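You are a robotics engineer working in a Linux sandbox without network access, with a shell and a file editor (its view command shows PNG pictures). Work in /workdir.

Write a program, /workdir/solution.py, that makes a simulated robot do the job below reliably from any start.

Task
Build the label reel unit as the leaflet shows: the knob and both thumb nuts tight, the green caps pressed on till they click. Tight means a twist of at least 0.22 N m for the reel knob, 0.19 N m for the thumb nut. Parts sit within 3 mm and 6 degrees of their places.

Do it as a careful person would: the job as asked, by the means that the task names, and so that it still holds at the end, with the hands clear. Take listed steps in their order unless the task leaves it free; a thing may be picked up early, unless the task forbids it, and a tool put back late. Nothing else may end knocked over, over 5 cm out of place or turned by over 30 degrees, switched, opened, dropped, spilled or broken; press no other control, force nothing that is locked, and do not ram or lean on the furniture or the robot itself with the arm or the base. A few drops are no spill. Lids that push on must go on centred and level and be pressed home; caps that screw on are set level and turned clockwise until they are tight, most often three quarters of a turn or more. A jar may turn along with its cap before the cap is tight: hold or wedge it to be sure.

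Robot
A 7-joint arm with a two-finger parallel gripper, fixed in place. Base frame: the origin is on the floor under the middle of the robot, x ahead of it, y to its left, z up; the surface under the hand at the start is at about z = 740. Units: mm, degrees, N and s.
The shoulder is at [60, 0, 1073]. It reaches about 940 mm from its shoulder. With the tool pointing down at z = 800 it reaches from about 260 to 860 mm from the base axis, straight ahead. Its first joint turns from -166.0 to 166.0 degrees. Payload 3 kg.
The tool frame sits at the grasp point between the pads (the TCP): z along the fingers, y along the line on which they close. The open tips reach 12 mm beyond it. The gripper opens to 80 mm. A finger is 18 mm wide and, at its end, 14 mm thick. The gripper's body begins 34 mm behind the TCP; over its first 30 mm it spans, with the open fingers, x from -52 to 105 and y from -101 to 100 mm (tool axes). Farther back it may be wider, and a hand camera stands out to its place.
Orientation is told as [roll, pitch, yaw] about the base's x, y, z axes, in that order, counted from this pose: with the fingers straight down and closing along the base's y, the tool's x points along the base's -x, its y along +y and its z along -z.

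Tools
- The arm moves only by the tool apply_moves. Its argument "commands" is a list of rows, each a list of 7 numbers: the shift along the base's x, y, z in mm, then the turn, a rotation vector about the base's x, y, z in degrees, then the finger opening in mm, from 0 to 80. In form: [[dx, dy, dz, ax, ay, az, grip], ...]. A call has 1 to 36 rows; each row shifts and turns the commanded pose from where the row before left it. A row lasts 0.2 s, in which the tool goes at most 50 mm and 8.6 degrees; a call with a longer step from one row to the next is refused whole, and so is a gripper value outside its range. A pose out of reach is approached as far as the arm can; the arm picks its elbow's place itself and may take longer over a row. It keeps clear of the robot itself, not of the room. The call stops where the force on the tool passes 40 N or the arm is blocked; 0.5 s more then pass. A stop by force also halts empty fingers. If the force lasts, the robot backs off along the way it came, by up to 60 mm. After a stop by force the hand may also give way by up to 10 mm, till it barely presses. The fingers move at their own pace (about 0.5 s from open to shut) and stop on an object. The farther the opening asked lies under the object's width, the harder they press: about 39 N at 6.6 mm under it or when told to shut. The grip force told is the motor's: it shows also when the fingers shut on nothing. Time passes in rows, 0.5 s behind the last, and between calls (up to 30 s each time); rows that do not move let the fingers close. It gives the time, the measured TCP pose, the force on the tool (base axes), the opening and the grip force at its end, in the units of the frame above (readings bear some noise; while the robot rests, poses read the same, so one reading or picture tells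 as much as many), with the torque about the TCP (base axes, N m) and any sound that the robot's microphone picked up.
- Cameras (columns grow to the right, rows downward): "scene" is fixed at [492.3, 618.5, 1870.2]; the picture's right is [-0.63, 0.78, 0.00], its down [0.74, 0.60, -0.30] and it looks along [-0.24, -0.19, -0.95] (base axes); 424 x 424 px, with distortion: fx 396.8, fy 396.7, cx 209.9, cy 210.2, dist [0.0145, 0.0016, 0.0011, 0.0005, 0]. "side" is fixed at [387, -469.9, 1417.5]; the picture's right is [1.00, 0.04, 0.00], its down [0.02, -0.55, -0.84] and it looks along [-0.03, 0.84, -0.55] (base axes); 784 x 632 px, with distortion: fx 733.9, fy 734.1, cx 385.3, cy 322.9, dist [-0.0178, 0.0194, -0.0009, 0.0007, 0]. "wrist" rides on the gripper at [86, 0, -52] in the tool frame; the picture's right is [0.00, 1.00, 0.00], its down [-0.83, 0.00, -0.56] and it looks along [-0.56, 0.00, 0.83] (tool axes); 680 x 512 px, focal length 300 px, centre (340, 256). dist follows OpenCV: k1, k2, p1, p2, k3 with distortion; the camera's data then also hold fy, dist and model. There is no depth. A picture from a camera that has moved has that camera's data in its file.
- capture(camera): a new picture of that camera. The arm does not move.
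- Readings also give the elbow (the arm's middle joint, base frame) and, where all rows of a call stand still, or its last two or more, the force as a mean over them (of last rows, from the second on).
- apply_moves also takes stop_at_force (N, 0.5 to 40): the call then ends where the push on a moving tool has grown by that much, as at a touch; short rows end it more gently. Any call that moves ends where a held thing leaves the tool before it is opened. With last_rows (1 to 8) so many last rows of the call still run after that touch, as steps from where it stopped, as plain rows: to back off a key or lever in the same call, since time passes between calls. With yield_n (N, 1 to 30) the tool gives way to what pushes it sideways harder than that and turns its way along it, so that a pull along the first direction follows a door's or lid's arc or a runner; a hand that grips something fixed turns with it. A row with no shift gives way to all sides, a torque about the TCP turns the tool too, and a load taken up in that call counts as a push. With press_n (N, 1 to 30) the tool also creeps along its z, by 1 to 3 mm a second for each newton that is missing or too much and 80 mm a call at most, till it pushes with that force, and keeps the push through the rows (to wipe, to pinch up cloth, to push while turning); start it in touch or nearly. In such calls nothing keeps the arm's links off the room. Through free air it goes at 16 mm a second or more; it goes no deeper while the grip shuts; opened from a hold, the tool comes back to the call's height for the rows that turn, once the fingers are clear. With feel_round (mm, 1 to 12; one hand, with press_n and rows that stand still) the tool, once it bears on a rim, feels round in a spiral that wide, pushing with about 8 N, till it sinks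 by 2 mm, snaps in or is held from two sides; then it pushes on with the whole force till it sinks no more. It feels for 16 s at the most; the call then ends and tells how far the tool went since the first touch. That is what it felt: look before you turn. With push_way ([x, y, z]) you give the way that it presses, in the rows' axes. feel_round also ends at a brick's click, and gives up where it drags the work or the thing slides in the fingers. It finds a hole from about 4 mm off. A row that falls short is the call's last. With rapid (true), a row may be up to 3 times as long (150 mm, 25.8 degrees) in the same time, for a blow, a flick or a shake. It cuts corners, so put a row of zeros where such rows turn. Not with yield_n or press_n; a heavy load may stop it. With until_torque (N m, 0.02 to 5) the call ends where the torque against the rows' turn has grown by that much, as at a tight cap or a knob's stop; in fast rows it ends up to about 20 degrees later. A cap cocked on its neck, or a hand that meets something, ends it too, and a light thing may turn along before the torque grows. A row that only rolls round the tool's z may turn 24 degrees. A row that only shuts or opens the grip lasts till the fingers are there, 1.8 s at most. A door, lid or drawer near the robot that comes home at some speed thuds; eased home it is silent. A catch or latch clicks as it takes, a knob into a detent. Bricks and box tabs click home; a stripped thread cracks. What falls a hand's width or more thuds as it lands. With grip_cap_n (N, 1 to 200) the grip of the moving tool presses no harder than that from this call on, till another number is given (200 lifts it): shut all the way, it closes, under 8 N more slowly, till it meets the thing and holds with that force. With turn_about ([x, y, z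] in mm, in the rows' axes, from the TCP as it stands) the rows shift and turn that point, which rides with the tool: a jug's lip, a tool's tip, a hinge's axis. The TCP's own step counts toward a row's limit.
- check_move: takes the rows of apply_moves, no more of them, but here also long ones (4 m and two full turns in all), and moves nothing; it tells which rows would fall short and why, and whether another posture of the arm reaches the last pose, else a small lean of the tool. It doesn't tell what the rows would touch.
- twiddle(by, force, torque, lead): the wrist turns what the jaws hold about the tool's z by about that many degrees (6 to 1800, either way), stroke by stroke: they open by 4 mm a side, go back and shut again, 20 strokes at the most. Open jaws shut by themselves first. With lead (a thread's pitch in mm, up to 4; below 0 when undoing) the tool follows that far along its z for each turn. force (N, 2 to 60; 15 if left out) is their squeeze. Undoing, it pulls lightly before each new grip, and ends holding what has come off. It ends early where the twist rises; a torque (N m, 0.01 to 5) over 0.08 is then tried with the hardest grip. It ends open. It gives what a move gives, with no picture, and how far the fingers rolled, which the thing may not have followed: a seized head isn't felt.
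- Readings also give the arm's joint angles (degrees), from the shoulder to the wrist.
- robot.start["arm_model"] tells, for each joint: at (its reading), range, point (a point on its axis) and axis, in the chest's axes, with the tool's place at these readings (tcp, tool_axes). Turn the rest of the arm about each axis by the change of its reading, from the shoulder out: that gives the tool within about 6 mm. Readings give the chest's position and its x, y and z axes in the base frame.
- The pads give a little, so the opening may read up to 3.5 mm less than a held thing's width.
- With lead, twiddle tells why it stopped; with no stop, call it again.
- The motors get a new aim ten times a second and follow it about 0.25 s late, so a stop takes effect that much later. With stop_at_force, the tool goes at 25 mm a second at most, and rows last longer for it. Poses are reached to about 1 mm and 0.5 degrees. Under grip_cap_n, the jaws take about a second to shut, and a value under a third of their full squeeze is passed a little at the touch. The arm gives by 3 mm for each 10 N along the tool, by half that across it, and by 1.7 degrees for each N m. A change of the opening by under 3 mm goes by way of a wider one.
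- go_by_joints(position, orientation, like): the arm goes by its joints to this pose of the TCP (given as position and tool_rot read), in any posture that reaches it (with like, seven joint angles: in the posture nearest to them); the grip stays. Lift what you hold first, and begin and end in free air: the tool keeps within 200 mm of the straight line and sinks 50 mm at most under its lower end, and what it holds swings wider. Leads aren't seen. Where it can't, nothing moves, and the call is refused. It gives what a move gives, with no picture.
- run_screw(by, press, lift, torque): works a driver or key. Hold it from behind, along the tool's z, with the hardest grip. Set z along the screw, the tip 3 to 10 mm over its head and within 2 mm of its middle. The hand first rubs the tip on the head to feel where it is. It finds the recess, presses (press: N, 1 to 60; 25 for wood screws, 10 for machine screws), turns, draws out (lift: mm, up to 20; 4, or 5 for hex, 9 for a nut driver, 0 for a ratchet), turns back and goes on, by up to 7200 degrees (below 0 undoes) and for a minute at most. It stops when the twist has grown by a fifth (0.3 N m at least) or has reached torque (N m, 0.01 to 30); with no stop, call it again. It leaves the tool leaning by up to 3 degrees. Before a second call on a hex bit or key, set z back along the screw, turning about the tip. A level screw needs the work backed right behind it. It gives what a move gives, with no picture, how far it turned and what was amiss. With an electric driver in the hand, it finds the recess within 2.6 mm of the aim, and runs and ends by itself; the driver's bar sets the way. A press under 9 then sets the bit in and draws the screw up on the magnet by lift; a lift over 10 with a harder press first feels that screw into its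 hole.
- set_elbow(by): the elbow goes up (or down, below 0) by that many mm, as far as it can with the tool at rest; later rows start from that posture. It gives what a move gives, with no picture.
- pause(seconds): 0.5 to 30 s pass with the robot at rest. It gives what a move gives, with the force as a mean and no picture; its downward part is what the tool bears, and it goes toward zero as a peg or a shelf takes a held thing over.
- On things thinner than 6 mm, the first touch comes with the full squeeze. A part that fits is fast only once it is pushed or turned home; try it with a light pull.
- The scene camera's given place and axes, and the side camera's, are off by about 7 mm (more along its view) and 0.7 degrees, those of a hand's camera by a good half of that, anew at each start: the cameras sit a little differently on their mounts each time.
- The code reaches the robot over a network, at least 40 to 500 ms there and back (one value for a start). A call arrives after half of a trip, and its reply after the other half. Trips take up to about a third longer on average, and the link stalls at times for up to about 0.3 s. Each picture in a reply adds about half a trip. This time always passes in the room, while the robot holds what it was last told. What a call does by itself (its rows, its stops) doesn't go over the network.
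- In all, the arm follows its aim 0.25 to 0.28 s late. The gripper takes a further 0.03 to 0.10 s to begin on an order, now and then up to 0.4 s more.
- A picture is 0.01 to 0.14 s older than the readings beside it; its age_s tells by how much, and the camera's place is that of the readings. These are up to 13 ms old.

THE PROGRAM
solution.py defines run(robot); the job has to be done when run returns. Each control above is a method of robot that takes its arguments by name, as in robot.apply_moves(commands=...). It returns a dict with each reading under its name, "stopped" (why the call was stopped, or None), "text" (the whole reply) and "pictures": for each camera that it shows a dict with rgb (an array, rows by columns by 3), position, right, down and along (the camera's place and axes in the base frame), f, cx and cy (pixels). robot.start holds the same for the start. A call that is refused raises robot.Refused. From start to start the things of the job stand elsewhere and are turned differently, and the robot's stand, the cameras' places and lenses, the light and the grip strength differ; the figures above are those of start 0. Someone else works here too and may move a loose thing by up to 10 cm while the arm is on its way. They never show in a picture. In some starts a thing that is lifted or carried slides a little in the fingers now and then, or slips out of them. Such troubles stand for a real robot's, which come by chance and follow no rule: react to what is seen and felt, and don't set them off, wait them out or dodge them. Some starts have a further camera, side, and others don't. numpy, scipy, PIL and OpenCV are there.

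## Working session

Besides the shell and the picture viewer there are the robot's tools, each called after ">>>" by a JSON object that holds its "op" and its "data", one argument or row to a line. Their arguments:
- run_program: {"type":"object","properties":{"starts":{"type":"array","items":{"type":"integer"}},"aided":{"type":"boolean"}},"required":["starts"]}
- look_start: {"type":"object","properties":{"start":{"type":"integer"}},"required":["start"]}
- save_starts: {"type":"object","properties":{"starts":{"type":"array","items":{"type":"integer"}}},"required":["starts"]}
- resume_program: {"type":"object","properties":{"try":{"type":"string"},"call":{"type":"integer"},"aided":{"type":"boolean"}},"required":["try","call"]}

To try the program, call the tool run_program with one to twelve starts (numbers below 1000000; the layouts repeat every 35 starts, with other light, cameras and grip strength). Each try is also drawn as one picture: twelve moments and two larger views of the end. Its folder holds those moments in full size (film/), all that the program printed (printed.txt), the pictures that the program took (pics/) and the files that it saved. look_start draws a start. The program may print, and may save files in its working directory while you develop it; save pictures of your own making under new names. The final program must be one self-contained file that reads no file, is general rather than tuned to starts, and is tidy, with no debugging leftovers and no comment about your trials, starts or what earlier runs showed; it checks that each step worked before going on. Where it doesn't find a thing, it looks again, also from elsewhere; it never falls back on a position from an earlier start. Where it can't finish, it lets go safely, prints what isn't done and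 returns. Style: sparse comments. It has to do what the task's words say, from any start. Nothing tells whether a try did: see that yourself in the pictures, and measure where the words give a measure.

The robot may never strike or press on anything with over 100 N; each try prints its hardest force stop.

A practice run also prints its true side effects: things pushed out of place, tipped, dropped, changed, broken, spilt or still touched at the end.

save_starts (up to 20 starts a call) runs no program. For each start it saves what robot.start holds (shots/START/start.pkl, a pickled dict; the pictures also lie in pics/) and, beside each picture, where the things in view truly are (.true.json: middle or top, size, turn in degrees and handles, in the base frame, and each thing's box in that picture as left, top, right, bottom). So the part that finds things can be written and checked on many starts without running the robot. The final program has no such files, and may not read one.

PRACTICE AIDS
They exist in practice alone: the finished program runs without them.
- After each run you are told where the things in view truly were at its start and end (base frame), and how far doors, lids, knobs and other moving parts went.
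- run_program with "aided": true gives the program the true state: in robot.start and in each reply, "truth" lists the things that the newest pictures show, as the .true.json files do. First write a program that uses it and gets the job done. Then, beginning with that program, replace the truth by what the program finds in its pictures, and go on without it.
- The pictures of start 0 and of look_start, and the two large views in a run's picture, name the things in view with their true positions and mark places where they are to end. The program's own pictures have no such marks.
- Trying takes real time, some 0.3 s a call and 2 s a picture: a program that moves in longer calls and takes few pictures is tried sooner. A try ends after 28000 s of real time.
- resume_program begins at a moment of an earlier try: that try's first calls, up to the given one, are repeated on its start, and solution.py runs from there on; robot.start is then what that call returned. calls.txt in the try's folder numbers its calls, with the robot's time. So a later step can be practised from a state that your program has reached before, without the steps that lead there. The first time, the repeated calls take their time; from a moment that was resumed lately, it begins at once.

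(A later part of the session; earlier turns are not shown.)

View /workdir/dev/t.png

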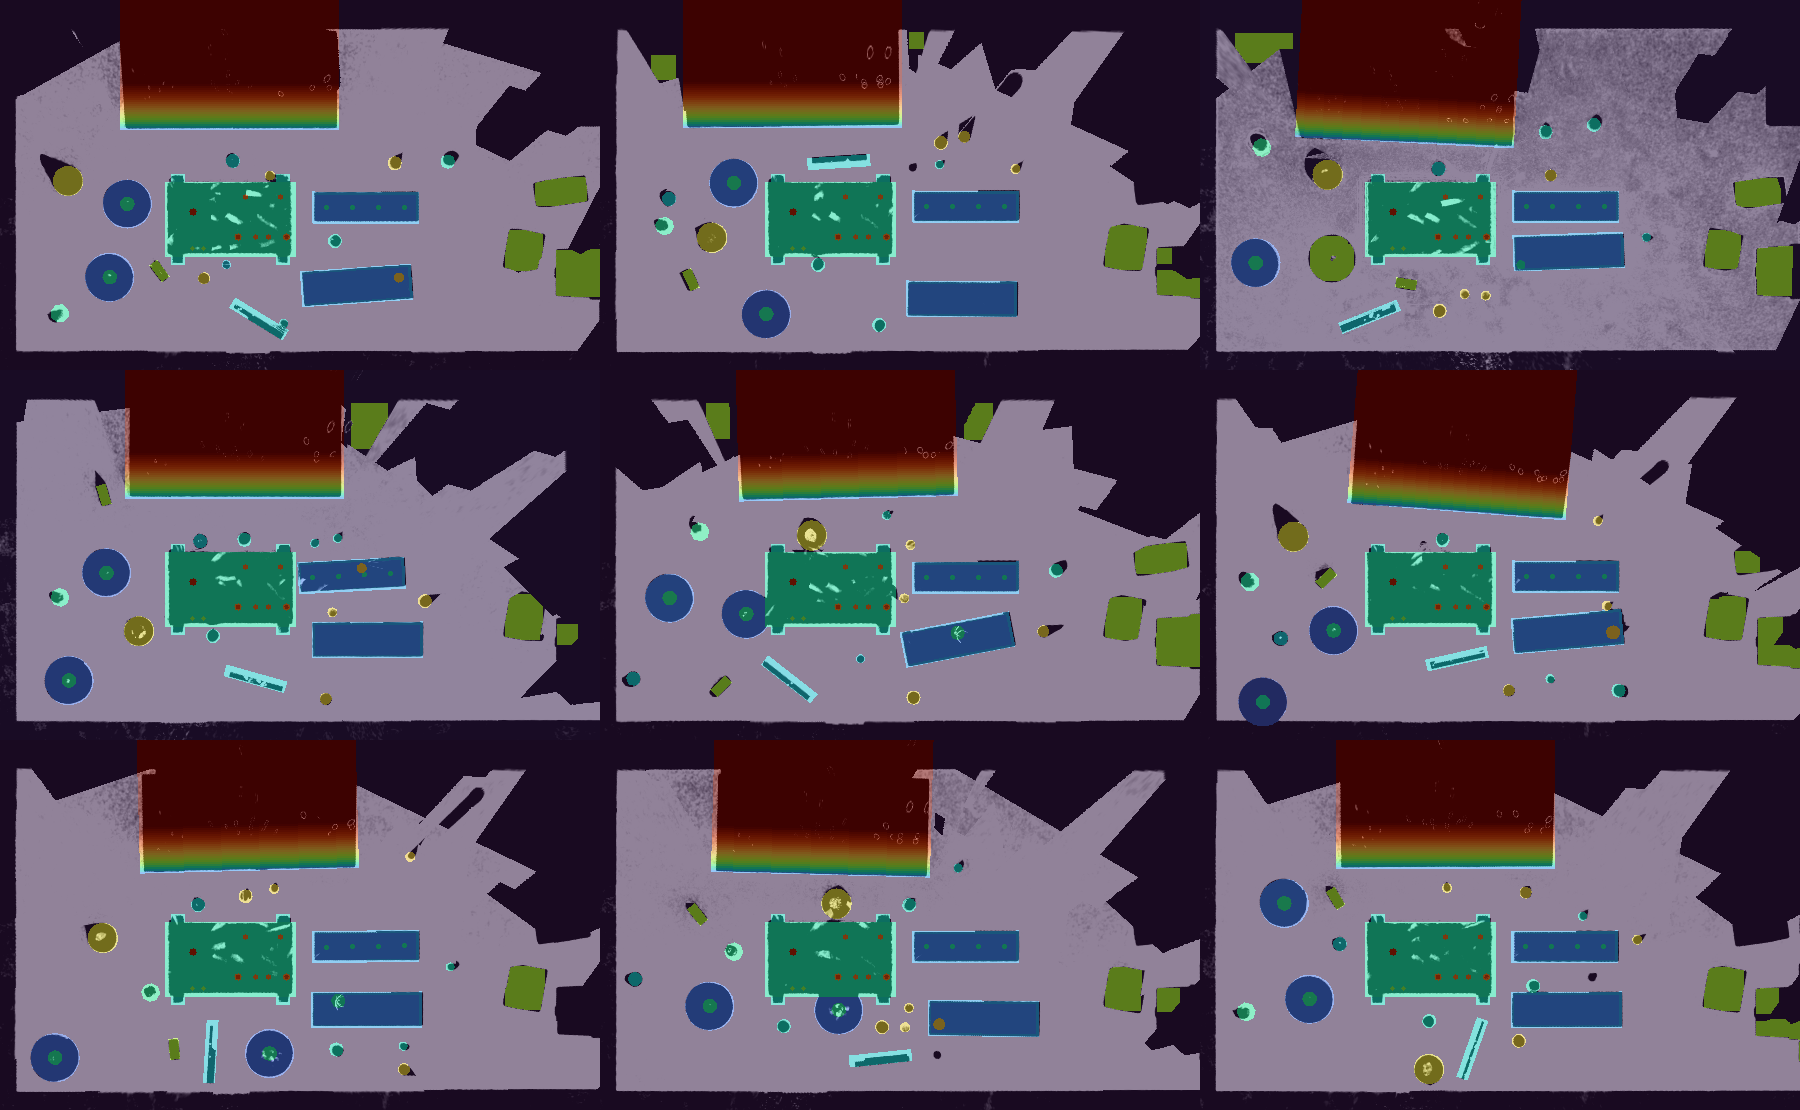

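```bash
cd /workdir; ls; ls dev dev/src runs; wc -l dev/src/*
```

```text
dev
pics
runs
shots
solution.py
start0
dev:
ba.pkl
ba.py
ba2.py
collect.py
l11.png
l14.png
l16.png
l19.png
l21.png
l23.png
l7.png
load.py
ov.py
scenes0.png
scenes1.png
scenes2.png
src
t.png
t2.png
t_cal.py
t_col.py
t_det.py
t_misc.py
t_plate.py
tri.py
truth.py
viz.py
xlib.py

dev/src:
00_head.py
10_view.py
20_plate.py
30_arm.py
40_parts.py
50_bench.py

runs:
003_start0
004_start0
005_start0
006_start14
006_start16
006_start19
006_start2
006_start25
006_start26
006_start27
006_start4
006_start7
006_start9
007_start9
   88 dev/src/00_head.py
  127 dev/src/10_view.py
  104 dev/src/20_plate.py
  105 dev/src/30_arm.py
  168 dev/src/40_parts.py
  197 dev/src/50_bench.py
  789 total
```

```bash
cd /workdir/dev/src; cat 00_head.py 10_view.py 20_plate.py
```

```text
"""Builds the label reel unit, step by step as its leaflet shows.

Lengths are in mm and angles in degrees. A hand pose is [x, y, z, yaw, pitch].
"""
import functools
import itertools

import cv2
import numpy as np
from scipy.optimize import least_squares
from scipy.spatial.transform import Rotation

UP = np.array([0.0, 0.0, 1.0])
FINGERS_DOWN = np.diag([-1.0, 1.0, -1.0])
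LENS = np.array([86.0, 0.0, -52.0])
LENS_AXIS = np.array([-0.562, 0.0, 0.827])
BENCH_Z = 740.0

# The base plate, from the middle of its top: x to the right, y away from its label.
PLATE_HALF = (129.8, 74.9)
PLATE_HEIGHT = 20.0
LABEL = (-5.1, 95.1, -70.1, -55.9)
SPINDLE = (-75.0, 15.0)
DRIVE_SHAFT, PRESSURE_SHAFT = (50.75, -35.0), (76.25, -35.0)
GUIDE_SHAFTS = ((30.0, 45.0), (100.0, 45.0))
POSTS = ((15.0, -35.0), (112.0, -35.0))
PINS = ((-76.0, -58.0), (-54.0, -58.0))
SHAFTS = (DRIVE_SHAFT, PRESSURE_SHAFT) + GUIDE_SHAFTS
SPINDLE_TOP, SPINDLE_SHOULDER = 114.5, 97.5
SHAFT_TOP, POST_TOP, STUD_TOP, PIN_TOP = 77.0, 68.0, 95.5, 16.0


class Trouble(Exception):
    """A step did not go as it should."""


def turn(axis, angle):
    return Rotation.from_euler(axis, angle, degrees=True).as_matrix()


def hand_axes(yaw, pitch):
    return turn("ZY", [yaw, pitch]) @ FINGERS_DOWN


def wrap(angle, period=360.0):
    return (angle + period / 2) % period - period / 2


def bearing(vector):
    return np.degrees(np.arctan2(vector[1], vector[0]))


def unit(vectors):
    return vectors / (np.linalg.norm(vectors, axis=-1, keepdims=True) + 1e-12)


def circle(count, phase=0.0):
    angles = phase + np.arange(count) * 2 * np.pi / count
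    return np.stack([np.cos(angles), np.sin(angles), 0 * angles], axis=1)


class Frame:
    def __init__(self, origin, axes):
        self.origin, self.axes = np.array(origin, float), np.array(axes, float)

    @property
    def yaw(self):
        return bearing(self.axes[:, 0])

    def outward(self, points):
        return np.asarray(points, float) @ self.axes.T + self.origin

    def inward(self, points):
        return (np.asarray(points, float) - self.origin) @ self.axes

    def carry(self, frame):
        return Frame(self.outward(frame.origin), self.axes @ frame.axes)

    def locate(self, frame):
        return Frame(self.inward(frame.origin), self.axes.T @ frame.axes)


def level_frame(x, y, z, yaw):
    return Frame([x, y, z], turn("z", yaw))


def hand_frame(pose):
    return Frame(pose[:3], hand_axes(pose[3], pose[4]))
def hand_boxes(opening):
    """The hand as boxes (low corner, high corner) in the tool frame, fingers first."""
    half = opening / 2
    boxes = []
    for side in (-1, 1):
        for width, inner, outer, back, front in ((9, 0, 14, -8, 12), (10, 8, 21, -16, -8), (11, 8, 26, -34, -16)):
            y0, y1 = sorted((side * (half + inner), side * (half + outer)))
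            boxes.append(((-width, y0, back), (width, y1, front)))
    boxes += [((-21, -102, -50), (21, 102, -34)), ((-27, -103, -80), (27, 103, -50)),
              ((-33, -103, -125), (33, 103, -80)), ((-53, -17, -80), (-25, 17, -41)),
              ((69, -15, -84), (106, 15, -45)), ((25, -10, -106), (80, 10, -68)),
              ((-46, -46, -290), (46, 46, -110))]
    return np.array(boxes, float)


def box_corners(box):
    return np.array(list(itertools.product(*np.transpose(box))))


class View:
    """A picture with its camera; hand and opening are given for the wrist camera."""
    DECODE = ((np.arange(256) / 255.0) ** 2.2).astype(np.float32)

    def __init__(self, picture, hand=None, opening=80.0):
        self.rgb = np.asarray(picture["rgb"], np.uint8)
        origin = picture["position"] if hand is None else hand.outward(LENS)
        self.given = Frame(origin, np.array([picture[k] for k in ("right", "down", "along")]).T)
        self.camera = self.given
        self.focal = np.array([picture["f"], picture.get("fy", picture["f"])])
        self.centre = np.array([picture["cx"], picture["cy"]]) - 0.5
        self.distortion = picture.get("dist")
        self.hand, self.opening = hand, opening
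        self.colours = {}

    def corrected(self, mount):
        return self.given.carry(Frame(mount[:3], Rotation.from_rotvec(mount[3:], degrees=True).as_matrix()))

    def linear(self):
        return self.DECODE[self.rgb]

    def unhidden(self):
        mask = np.ones(self.rgb.shape[:2], np.uint8)
        if self.hand is not None:
            mask[-22:] = 0
            for box in hand_boxes(self.opening)[:6]:
                outline = cv2.convexHull(self.project(self.hand.outward(box_corners(box))).astype(np.int32))
                cv2.fillConvexPoly(mask, outline, 0)
        return cv2.erode(mask, np.ones((7, 7), np.uint8)).astype(np.float32)

    def classify(self, bench_colour):
        """Makes a soft map for each colour, judged against the bench's own colour and brightness."""
        logs = np.log(cv2.GaussianBlur(self.linear, (0, 0), 0.7) + 0.002) - bench_colour.astype(np.float32)
        red, blue, light = logs[..., 0] - logs[..., 1], logs[..., 2] - logs[..., 1], logs.mean(2)

        def within(values, low, high, soft):
            return np.clip(np.minimum(values - low, high - values) / soft + 0.5, 0, 1)

        bench = within(red, -0.22, 0.18, 0.1) * within(blue, -0.25, 0.25, 0.15)
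        if (bench > 0.8).sum() > 5000:
            light = light - np.clip(np.median(light[bench > 0.8]), -0.6, 0.6)
        neutral = within(red, 0.18, 0.75, 0.1) * within(blue, -0.55, 0.4, 0.15)
        olive = within(red, -0.1, 0.6, 0.1) * within(blue, -2.0, -0.35, 0.15)
        self.light = light
        self.colours = {
            "bench": bench,
            "tray": within(red, -0.5, 0.25, 0.1) * within(blue, 0.4, 1.1, 0.15),
            "grey": neutral * within(light, -1.0, 9, 0.4),
            "cream": np.maximum(neutral * within(light, -1.2, 9, 0.4), olive),
            "black": within(red, 0.1, 0.8, 0.15) * within(blue, -0.4, 0.45, 0.15) * within(light, -9, -1.35, 0.5),
            "yellow": within(red, 0.25, 1.5, 0.2) * within(blue, -9, -0.5, 0.25),
            "orange": within(red, 1.25, 9, 0.4) * within(blue, -9, 0.05, 0.3),
            "red": within(red, 1.25, 9, 0.4) * within(blue, -0.2, 1.2, 0.3),
            "blue": within(red, -0.7, 0.3, 0.15) * within(blue, 1.03, 9, 0.25),
            "green": within(red, -9, -0.5, 0.25) * within(blue, -9, -0.35, 0.25),
        }

    def project(self, points, camera=None):
        local = (camera or self.camera).inward(points)
        flat = np.clip(local[..., :2] / np.maximum(local[..., 2:], 1.0), -5, 5)
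        if self.distortion is not None:
            square = np.minimum((flat ** 2).sum(-1, keepdims=True), 1.0)
            flat = flat * (1 + self.distortion[0] * square + self.distortion[1] * square ** 2)
        return flat * self.focal + self.centre

    @staticmethod
    def sample(image, pixels):
        pixels = np.asarray(pixels, np.float32)
        count = pixels.size // 2
        table = np.zeros((count // 256 + 1, 256, 2), np.float32)
        table.reshape(-1, 2)[:count] = pixels.reshape(-1, 2)
        values = cv2.remap(image, table, None, cv2.INTER_LINEAR, borderMode=cv2.BORDER_CONSTANT)
        return values.reshape((-1,) + image.shape[2:])[:count].reshape(pixels.shape[:-1] + image.shape[2:])

    def shows(self, pixels):
        return self.sample(self.unhidden, pixels) > 0.99

    def edge_directions(self, points, tangents, outward):
        pixels = self.project(points)
        along = unit(self.project(points + 0.1 * tangents) - pixels)
        across = along[:, ::-1] * [1, -1]
        flip = ((self.project(points + 0.1 * outward) - pixels) * across).sum(1) < 0
        across[flip] *= -1
        return pixels, across

    def find_edges(self, pixels, across, reach, sign=None):
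        """Finds the edge near each pixel; sign tells where it must get brighter (1) or darker (-1)."""
        steps = np.arange(-reach - 1.5, reach + 1.6, 0.25)
        line = pixels[:, None] + steps[None, :, None] * across[:, None]
        along = across[:, None, ::-1] * [0.7, -0.7]
        profile = sum(self.sample(self.linear, line + k * along) for k in (-1, 0, 1)) / 3
        steps, rows = steps[3:-3], np.arange(len(pixels))
        change = profile[:, 6:] - profile[:, :-6]
        level = profile[:, 6:] + profile[:, :-6] + 0.01
        slope = np.linalg.norm(change, axis=2) / np.sqrt(3)
        contrast = np.linalg.norm(change / level, axis=2) / np.sqrt(3)
        if sign is not None:
            contrast = contrast * (change.mean(2) * sign[:, None] >= 0)
        best = np.argmax(contrast * np.exp(-0.5 * (steps / (1.2 * reach)) ** 2), axis=1)
        near = np.abs(steps[None] - steps[best, None]) <= 1.0
        peak = np.argmax(slope * near, axis=1)
        weight = np.maximum(slope - 0.5 * slope[rows, peak, None], 0) * (np.abs(steps[None] - steps[peak, None]) <= 1.5)
        offset = (weight * steps).sum(1) / (weight.sum(1) + 1e-12)
        visible = self.shows(line[:, [0, -1]]).all(1)
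        found = visible & (contrast[rows, best] > 0.07) & (np.abs(offset) < reach)
        return pixels + offset[:, None] * across, found, visible
def ground_grid(low, high, cell, z):
    x, y = np.meshgrid(np.arange(low[0], high[0], cell), np.arange(low[1], high[1], cell))
    return np.stack([x, y, np.full_like(x, z)], axis=-1)


def best_match(cues, grid, paint, radius, yaws):
    """Slides the pattern paint(x, y) over cues laid out on grid: (score, frame) of its best place."""
    step = grid[0, 1] - grid[0, 0]
    half = int(radius / np.linalg.norm(step))
    patch = ground_grid((-half, -half), (half + 1, half + 1), 1.0, 0.0) * np.linalg.norm(step)
    cues = (cues + np.random.default_rng(0).normal(0, 0.05, cues.shape)).astype(np.float32)
    best = (0.0, None)
    for yaw in yaws:
        x, y, _ = np.moveaxis(patch @ turn("z", yaw), -1, 0)
        scores = cv2.matchTemplate(cues, paint(x, y).astype(np.float32), cv2.TM_CCOEFF_NORMED)
        _, score, _, (i, j) = cv2.minMaxLoc(scores)
        if score > best[0]:
            best = (score, level_frame(*grid[j + half, i + half], yaw + bearing(step)))
    return best


def match_plate(view, middle, span, cell, step):
    """Best match of the dark plate with its white label within span of middle: (score, frame)."""
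    def paint(x, y):
        dark = -1.3 * ((np.abs(x) < PLATE_HALF[0]) & (np.abs(y) < PLATE_HALF[1]))
        label = (x > LABEL[0]) & (x < LABEL[1]) & (y > LABEL[2]) & (y < LABEL[3])
        return np.dstack([np.where(label, 2.0, dark), dark])

    grid = ground_grid(np.subtract(middle[:2], span + 175), np.add(middle[:2], span + 175), cell, BENCH_Z + PLATE_HEIGHT)
    pixels = view.project(grid)
    shown = view.shows(pixels)
    if shown.sum() * cell ** 2 < 200 ** 2:
        return 0.0, None
    logs = np.log(view.sample(cv2.GaussianBlur(view.linear, (0, 0), 0.7), pixels) + 0.003)
    cues = np.dstack([logs.mean(2), 3 * (logs[..., 1] - logs[..., 0])])
    cues = np.clip(cues - np.median(cues[shown], axis=0), -1.5, 1.5) * shown[..., None]
    return best_match(cues, grid, paint, 175, np.arange(0, 360, step))


def plate_edges(eye):
    """Edge points of the bare plate seen from eye: points, tangents, outward ways, signs."""
    rows = []

    def line(start, end, outward, sign, count):
        start, end = np.array(start, float), np.array(end, float)
        for t in np.linspace(0, 1, count + 2)[1:-1]:
            rows.append([*(start + t * (end - start)), *unit(end - start), *outward, sign])

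    def shaft(place, radius, low, high, count):
        foot = np.array([*place, 0.0])
        towards = (eye - foot) * [1, 1, 0]
        share = min(radius / np.linalg.norm(towards), 0.99)
        for side in (-1, 1):
            outward = unit(towards) * share + side * np.cross(UP, unit(towards)) * np.sqrt(1 - share ** 2)
            line(foot + radius * outward + low * UP, foot + radius * outward + high * UP, outward, 0, count)

    x, y = PLATE_HALF
    for side in (-1, 1):
        if side * eye[0] < x - 10:
            line((side * x, -y, -1.2), (side * x, y, -1.2), (side, 0, 0), 1, 20)
        if side * eye[1] < y - 10:
            line((-x, side * y, -1.2), (x, side * y, -1.2), (0, side, 0), 1, 30)
    for side, x, y in ((-1, LABEL[0], LABEL[2]), (1, LABEL[1], LABEL[3])):
        line((LABEL[0], y, 0.2), (LABEL[1], y, 0.2), (0, side, 0), -1, 20)
        line((x, LABEL[2], 0.2), (x, LABEL[3], 0.2), (side, 0, 0), -1, 5)
    for place in SHAFTS:
        foot = np.array([*place, 0.0])
        for outward in circle(12):
            height = 0.0 if outward @ (eye - foot) > 0 else 2.6
            rows.append([*(foot + 6.5 * outward + height * UP), *np.cross(UP, outward), *outward, -1])
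        shaft(place, 3.9, 45, 72, 6)
    for place in POSTS:
        shaft(place, 5.95, 15, 65, 10)
        shaft(place, 2.95, 75, 93, 5)
    shaft(SPINDLE, 5.9, 50, 95, 16)
    rows = np.array(rows)
    return rows[:, :3], rows[:, 3:6], rows[:, 6:9], rows[:, 9]


def fit_plate(views, plate, mount, reaches):
    """Fits the plate's place and the wrist camera's mount to the edges; also gives the share that fit."""
    values = np.array([*plate.origin, plate.yaw, *mount])
    stiffness = np.array([0.1, 0.1, 0.1, 1.0, 1.0, 1.0]) * (1 if len(views) > 2 else 30)
    for reach in reaches:
        plate, sightings, expected = level_frame(*values[:4]), [], 0
        for view in views:
            view.camera = view.corrected(values[4:])
            points, tangents, outward, sign = plate_edges(plate.inward(view.camera.origin))
            pixels, across = view.edge_directions(plate.outward(points), tangents @ plate.axes.T, outward @ plate.axes.T)
            edges, found, visible = view.find_edges(pixels, across, reach, sign)
            sightings.append((view, points[found], edges[found], across[found]))
            expected += visible.sum()

        def misses(trial):
            frame = level_frame(*trial[:4])
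            gaps = [((edges - view.project(frame.outward(points), view.corrected(trial[4:]))) * across).sum(1)
                    for view, points, edges, across in sightings]
            return np.concatenate(gaps + [trial[4:] * stiffness])

        fit = least_squares(misses, values, loss="soft_l1", f_scale=0.3, max_nfev=15)
        values = fit.x
    for view in views:
        view.camera = view.corrected(values[4:])
    return level_frame(*values[:4]), values[4:], (np.abs(fit.fun[:-6]) < 0.7).sum() / max(expected, 100)
```

```bash
cd /workdir/dev/src; cat 30_arm.py 40_parts.py
```

```text
class Arm:
    """Moves the hand by poses and keeps track of what it was last told."""
    ROLL_RANGE = (-95.0, 185.0)
    UPPER_REACH = 716.0

    def __init__(self, robot):
        self.robot = robot
        start = robot.start
        self.shoulder = np.add(start["chest position"], start["arm_model"]["point"][0])
        self.mount = np.zeros(6)
        self.grip = 80.0
        self.read(start, adopt=True)

    def read(self, reply, adopt=False):
        self.reply = reply
        self.hand = Frame(reply["position"], turn("xyz", reply["tool_rot"]) @ FINGERS_DOWN)
        self.width = reply["width"]
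        self.force = np.array(reply.get("mean force", reply["force"]))
        if adopt or "commanded pose is now" in reply["text"]:
            self.aim = self.hand
        return reply

    def pose_of(self, frame):
        yaw, pitch, _ = Rotation.from_matrix(frame.axes @ FINGERS_DOWN).as_euler("ZYX", degrees=True)
        return np.array([*frame.origin, yaw, pitch])

    @property
    def pose(self):
        return self.pose_of(self.aim)

    def azimuth(self, point):
        return bearing(point[:2] - self.shoulder[:2])

    def roll(self, pose):
        """How far the wrist is turned from having the camera on the robot's side."""
        middle = np.mean(self.ROLL_RANGE)
        return wrap(pose[3] - self.azimuth(pose) - middle) + middle

    def wrist(self, pose):
        way = hand_axes(*pose[3:])[:, 2]
        flange = pose[:3] - 207 * way
        outward = flange - self.shoulder
        return flange - 88 * unit(outward - (outward @ way) * way)

    def reaches(self, pose):
        return (self.ROLL_RANGE[0] <= self.roll(pose) <= self.ROLL_RANGE[1]
                and np.linalg.norm(self.wrist(pose) - self.shoulder) <= self.UPPER_REACH
                and np.linalg.norm(pose[:2] - self.shoulder[:2]) > 270)

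    def rows(self, frames):
        rows, last = [], self.aim
        for frame in frames:
            twist = Rotation.from_matrix(frame.axes @ last.axes.T).as_rotvec(degrees=True)
            rows.append([*map(float, frame.origin - last.origin), *map(float, twist), float(self.grip)])
            last = frame
        return rows

    def follow(self, frames, **options):
        """Runs one row for each frame; tells why it stopped, if it did."""
        for first in range(0, len(frames), 36):
            batch = frames[first:first + 36]
            rows = self.rows(batch)
            self.aim = batch[-1]
            reply = self.read(self.robot.apply_moves(commands=rows, **options))
            if reply["stopped"]:
                self.aim = self.hand
                return reply["stopped"]
        return None

    def arc(self, start, end, stride=40.0):
        """Poses from start to end, swung round the shoulder so that the wrist stays in its range."""
        def polar(pose):
            return np.array([self.azimuth(pose), np.linalg.norm(pose[:2] - self.shoulder[:2]),
                             pose[2], self.roll(pose), pose[4]])

        first, change = polar(start), polar(end) - polar(start)
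        length = np.linalg.norm([np.radians(change[0]) * max(first[1], first[1] + change[1]), *change[1:3]])
        count = int(max(length / stride, np.hypot(change[0] + change[3], change[4]) / 7.0)) + 1
        shares = np.arange(1, count + 1) / count if count < 3 else np.append((np.arange(count) + 0.5) / count, 1.0)
        poses = []
        for share in shares:
            azimuth, radius, z, roll, pitch = first + share * change
            place = self.shoulder[:2] + radius * turn("z", azimuth)[:2, 0]
            poses.append(np.array([*place, z, azimuth + roll, pitch]))
        return poses

    def rest(self, seconds=0.5):
        self.read(self.robot.pause(seconds=seconds))

    def look(self):
        self.rest()
        view = View(self.robot.capture(camera="wrist")["pictures"]["wrist"], self.hand, self.width)
        view.camera = view.corrected(self.mount)
        return view

    def viewpoint(self, target, distance, roll, pitch):
        """The pose that shows target in the middle of the wrist picture, or as near as the arm gets."""
        yaw = self.azimuth(target) + roll
        pose = np.array([*(target - hand_axes(yaw, pitch) @ (LENS + distance * LENS_AXIS)), yaw, pitch])
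        outward = unit(pose[:2] - self.shoulder[:2])
        pose[:2] += outward * max(0.0, 340 - np.linalg.norm(pose[:2] - self.shoulder[:2]))
        while np.linalg.norm(self.wrist(pose) - self.shoulder) > self.UPPER_REACH - 15:
            pose[:2] -= 10 * outward
        pose[3] += np.clip(self.roll(pose), *np.add(self.ROLL_RANGE, (5, -5))) - self.roll(pose)
        return pose
class Prism:
    """A convex outline drawn out from height low to high, with its rims bevelled."""

    def __init__(self, outline, low, high, bevel=0.5):
        self.outline, self.low, self.high, self.bevel = np.array(outline, float), low, high, bevel
        self.sides = np.roll(self.outline, -1, axis=0) - self.outline
        self.normals = unit(np.cross(self.sides, UP))

    def corners(self):
        return np.concatenate([self.outline + self.low * UP, self.outline + self.high * UP])

    def hides(self, points, eye):
        """Whether the prism lies between the points and the eye."""
        normals = np.concatenate([self.normals, [UP, -UP]])
        limits = np.concatenate([(self.normals * self.outline).sum(1), [self.high, -self.low]]) + 0.2
        rate = (eye - points) @ normals.T
        crossing = (limits - points @ normals.T) / np.where(np.abs(rate) < 1e-9, 1e-9, rate)
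        return np.where(rate < 0, crossing, 0).max(1) < np.where(rate >= 0, crossing, 1).min(1)

    def silhouette(self, eye, spacing):
        """Points, tangents and outward ways along the outline that the eye sees."""
        facing = ((eye - self.outline) * self.normals).sum(1) > 0
        starts, spans, ways = [], [], []
        for height, way, seen in ((self.high, UP, eye[2] > self.high), (self.low, -UP, eye[2] < self.low)):
            rim = facing != seen
            outward = self.normals[rim] + way
            starts.append(self.outline[rim] + height * UP - outward * self.bevel / 2)
            spans.append(self.sides[rim])
            ways.append(outward)
        upright = facing != np.roll(facing, 1)
        starts.append(self.outline[upright] + (self.low + self.bevel) * UP)
        spans.append(np.tile((self.high - self.low - 2 * self.bevel) * UP, (upright.sum(), 1)))
        ways.append((self.normals + np.roll(self.normals, 1, axis=0))[upright])
        starts, spans, ways = map(np.concatenate, (starts, spans, ways))
        counts = np.maximum(np.linalg.norm(spans, axis=1) // spacing, 1).astype(int)
        index = np.repeat(np.arange(len(counts)), counts)
        share = (np.arange(len(index)) - np.repeat(np.cumsum(counts) - counts, counts) + 0.5) / counts[index]
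        return starts[index] + share[:, None] * spans[index], unit(spans[index]), unit(ways[index])


def cylinder(radius, low, high, bevel=0.5, middle=(0, 0)):
    return Prism(1.003 * radius * circle(32) + [*middle, 0], low, high, bevel)


def block(length, width, low, high, middle=(0, 0)):
    return Prism(np.array([(1, 1, 0), (-1, 1, 0), (-1, -1, 0), (1, -1, 0)]) * [length / 2, width / 2, 0] + [*middle, 0],
                 low, high, 0.2)


class Kind:
    """A sort of part. Its frame lies in the middle of its underside; period is its symmetry about z, 0 if round."""

    def __init__(self, name, count, colour, solids, width, holes=(), period=0, two_way=False):
        self.name, self.count, self.colour, self.solids = name, count, colour, solids
        self.width, self.holes, self.period, self.two_way = width, holes, period, two_way
        self.corners = np.concatenate([solid.corners() for solid in solids])
        self.height = self.corners[:, 2].max()
        self.radius = np.linalg.norm(self.corners[:, :2], axis=1).max()
        self.middle = self.height / 2 * UP

    def resting(self, place, axes):
        """The frame of the part lying with these axes on the point place."""
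        lift = -((self.corners - self.middle) @ axes[2]).min()
        return Frame(place + lift * UP - axes @ self.middle, axes)

    def edges(self, eye, spacing, outer_only):
        """Points, tangents and outward ways of the part's outline, or also of the edges within it."""
        pieces = []
        for solid in self.solids:
            points, tangents, ways = solid.silhouette(eye, spacing)
            keep = np.ones(len(points), bool)
            for other in self.solids:
                if other is not solid:
                    keep &= ~other.hides(points, eye)
                    if outer_only:
                        keep &= ~other.hides(points, 2 * points - eye)
            pieces.append((points[keep], tangents[keep], ways[keep]))
        if not outer_only and eye[2] > self.height + 10:
            for x, radius in self.holes:
                ways = circle(16)
                pieces.append((radius * ways + [x, 0, self.height], np.cross(UP, ways), ways))
        return [np.concatenate(piece) for piece in zip(*pieces)]

    def probes(self, eye, depth):
        """Points that the eye sees just inside the part's outline, just outside it, and well inside it."""
        points, tangents, ways = self.edges(eye, max(self.radius, self.height / 2) / 8, True)
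        across = unit(np.cross(tangents, eye - points))
        across *= np.sign((across * ways).sum(1, keepdims=True))
        return points - depth * across, points + depth * across, 0.6 * points + 0.4 * self.middle


COLLAR = Kind("spacer collar", 1, "orange", [cylinder(13, 0, 14)], 26, [(0, 7)], two_way=True)
FLANGE = Kind("reel flange", 2, "grey", [cylinder(48, 0, 3), cylinder(13.5, 3, 22)], 27, [(0, 6.5)])
ROLL = Kind("label roll", 1, "cream", [cylinder(29.3, 0, 60)], 59, [(0, 16)], two_way=True)
KNOB = Kind("reel knob", 1, "black", [cylinder(10, 0, 9.5), Prism(18 * circle(8, np.pi / 8), 9.5, 21, 1.5)], 34,
            period=45)
SENSOR = Kind("label sensor", 1, "yellow", [block(40, 18, 0, 46)], 18, period=360)
DRIVE = Kind("drive roller", 1, "blue", [cylinder(13, 0, 64)], 26, [(0, 4.7)], two_way=True)
PRESSURE = Kind("pressure roller", 1, "red", [cylinder(11, 0, 64)], 22, [(0, 4.7)], two_way=True)
GUIDE = Kind("guide roller", 2, "grey", [cylinder(9, 0, 64)], 18, [(0, 4.7)], two_way=True)
CAP = Kind("shaft cap", 2, "green", [cylinder(8, 0, 16, 1.0)], 16)
BAR = Kind("bearing bar", 1, "grey", [block(124, 22, 0, 14)], 22,
           [(-48.5, 4), (-12.75, 5), (12.75, 5), (48.5, 4)], period=180, two_way=True)
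NUT = Kind("thumb nut", 2, "yellow", [cylinder(7, 0, 6), cylinder(13, 6, 17)], 26, [(0, 3.7)])
KINDS = (FLANGE, BAR, ROLL, SENSOR, DRIVE, PRESSURE, GUIDE, KNOB, COLLAR, NUT, CAP)


class Part:
    def __init__(self, kind, frame):
        self.kind, self.frame = kind, frame
        self.fitted = False

    @property
    def middle(self):
        return self.frame.outward(self.kind.middle)

    @property
    def upright(self):
        return self.frame.axes[2, 2] > np.cos(np.radians(25))


def colour_match(kind, frame, views, shifts, depth, relief=None):
    """For each shift of the part: how well its colour fills its outline and ends there, and in how many views."""
    total, weight = np.zeros(len(shifts)), np.zeros(len(shifts))
    for view in views:
        eye = view.camera.origin
        probes = frame.outward(kind.probes(frame.inward(eye), depth))
        pixels = view.project(probes[:, None] + shifts[None, :, None])
        shown = view.shows(pixels).all(0)
        if relief is not None:
            shown &= ~relief.hides(probes[0], eye) & ~relief.hides(probes[1], eye)
        inside, outside, core = view.sample(view.colours[kind.colour], pixels)
        share = np.where(shown.mean(1) > 0.4, shown.mean(1), 0)
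        total += share * ((0.6 * inside + 0.4 * core - outside) * shown).sum(1) / np.maximum(shown.sum(1), 1)
        weight += share
    return total / np.maximum(weight, 0.3), weight


def fit_edges(kind, frame, views, freedom, reaches, relief=None):
    """Fits the part to the edges. Each row of freedom is a shift and turn that costs as much as a small miss."""
    def moved(start, amounts):
        change = amounts @ freedom
        axes = Rotation.from_rotvec(change[3:], degrees=True).as_matrix() @ start.axes
        return Frame(start.outward(kind.middle) + change[:3] - axes @ kind.middle, axes)

    start, amounts, share = frame, np.zeros(len(freedom)), 0.0
    for reach in reaches:
        sightings, expected = [], 0
        for view in views:
            points, tangents, ways = kind.edges(frame.inward(view.camera.origin), 2.0, False)
            pixels, across = view.edge_directions(frame.outward(points), tangents @ frame.axes.T, ways @ frame.axes.T)
            edges, found, visible = view.find_edges(pixels, across, reach)
            if relief is not None:
                visible &= ~relief.hides(frame.outward(points), view.camera.origin)
            found &= visible
            sightings.append((view, points[found], edges[found], across[found]))
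            expected += visible.sum()

        def misses(trial):
            place = moved(start, trial)
            gaps = [((edges - view.project(place.outward(points))) * across).sum(1)
                    for view, points, edges, across in sightings]
            return np.concatenate(gaps + [0.3 * trial])

        fit = least_squares(misses, amounts, loss="soft_l1", f_scale=0.4, max_nfev=10)
        amounts, frame = fit.x, moved(start, fit.x)
        share = (np.abs(fit.fun[:-len(amounts)]) < 1.0).sum() / max(expected, 15)
    return frame, share
```

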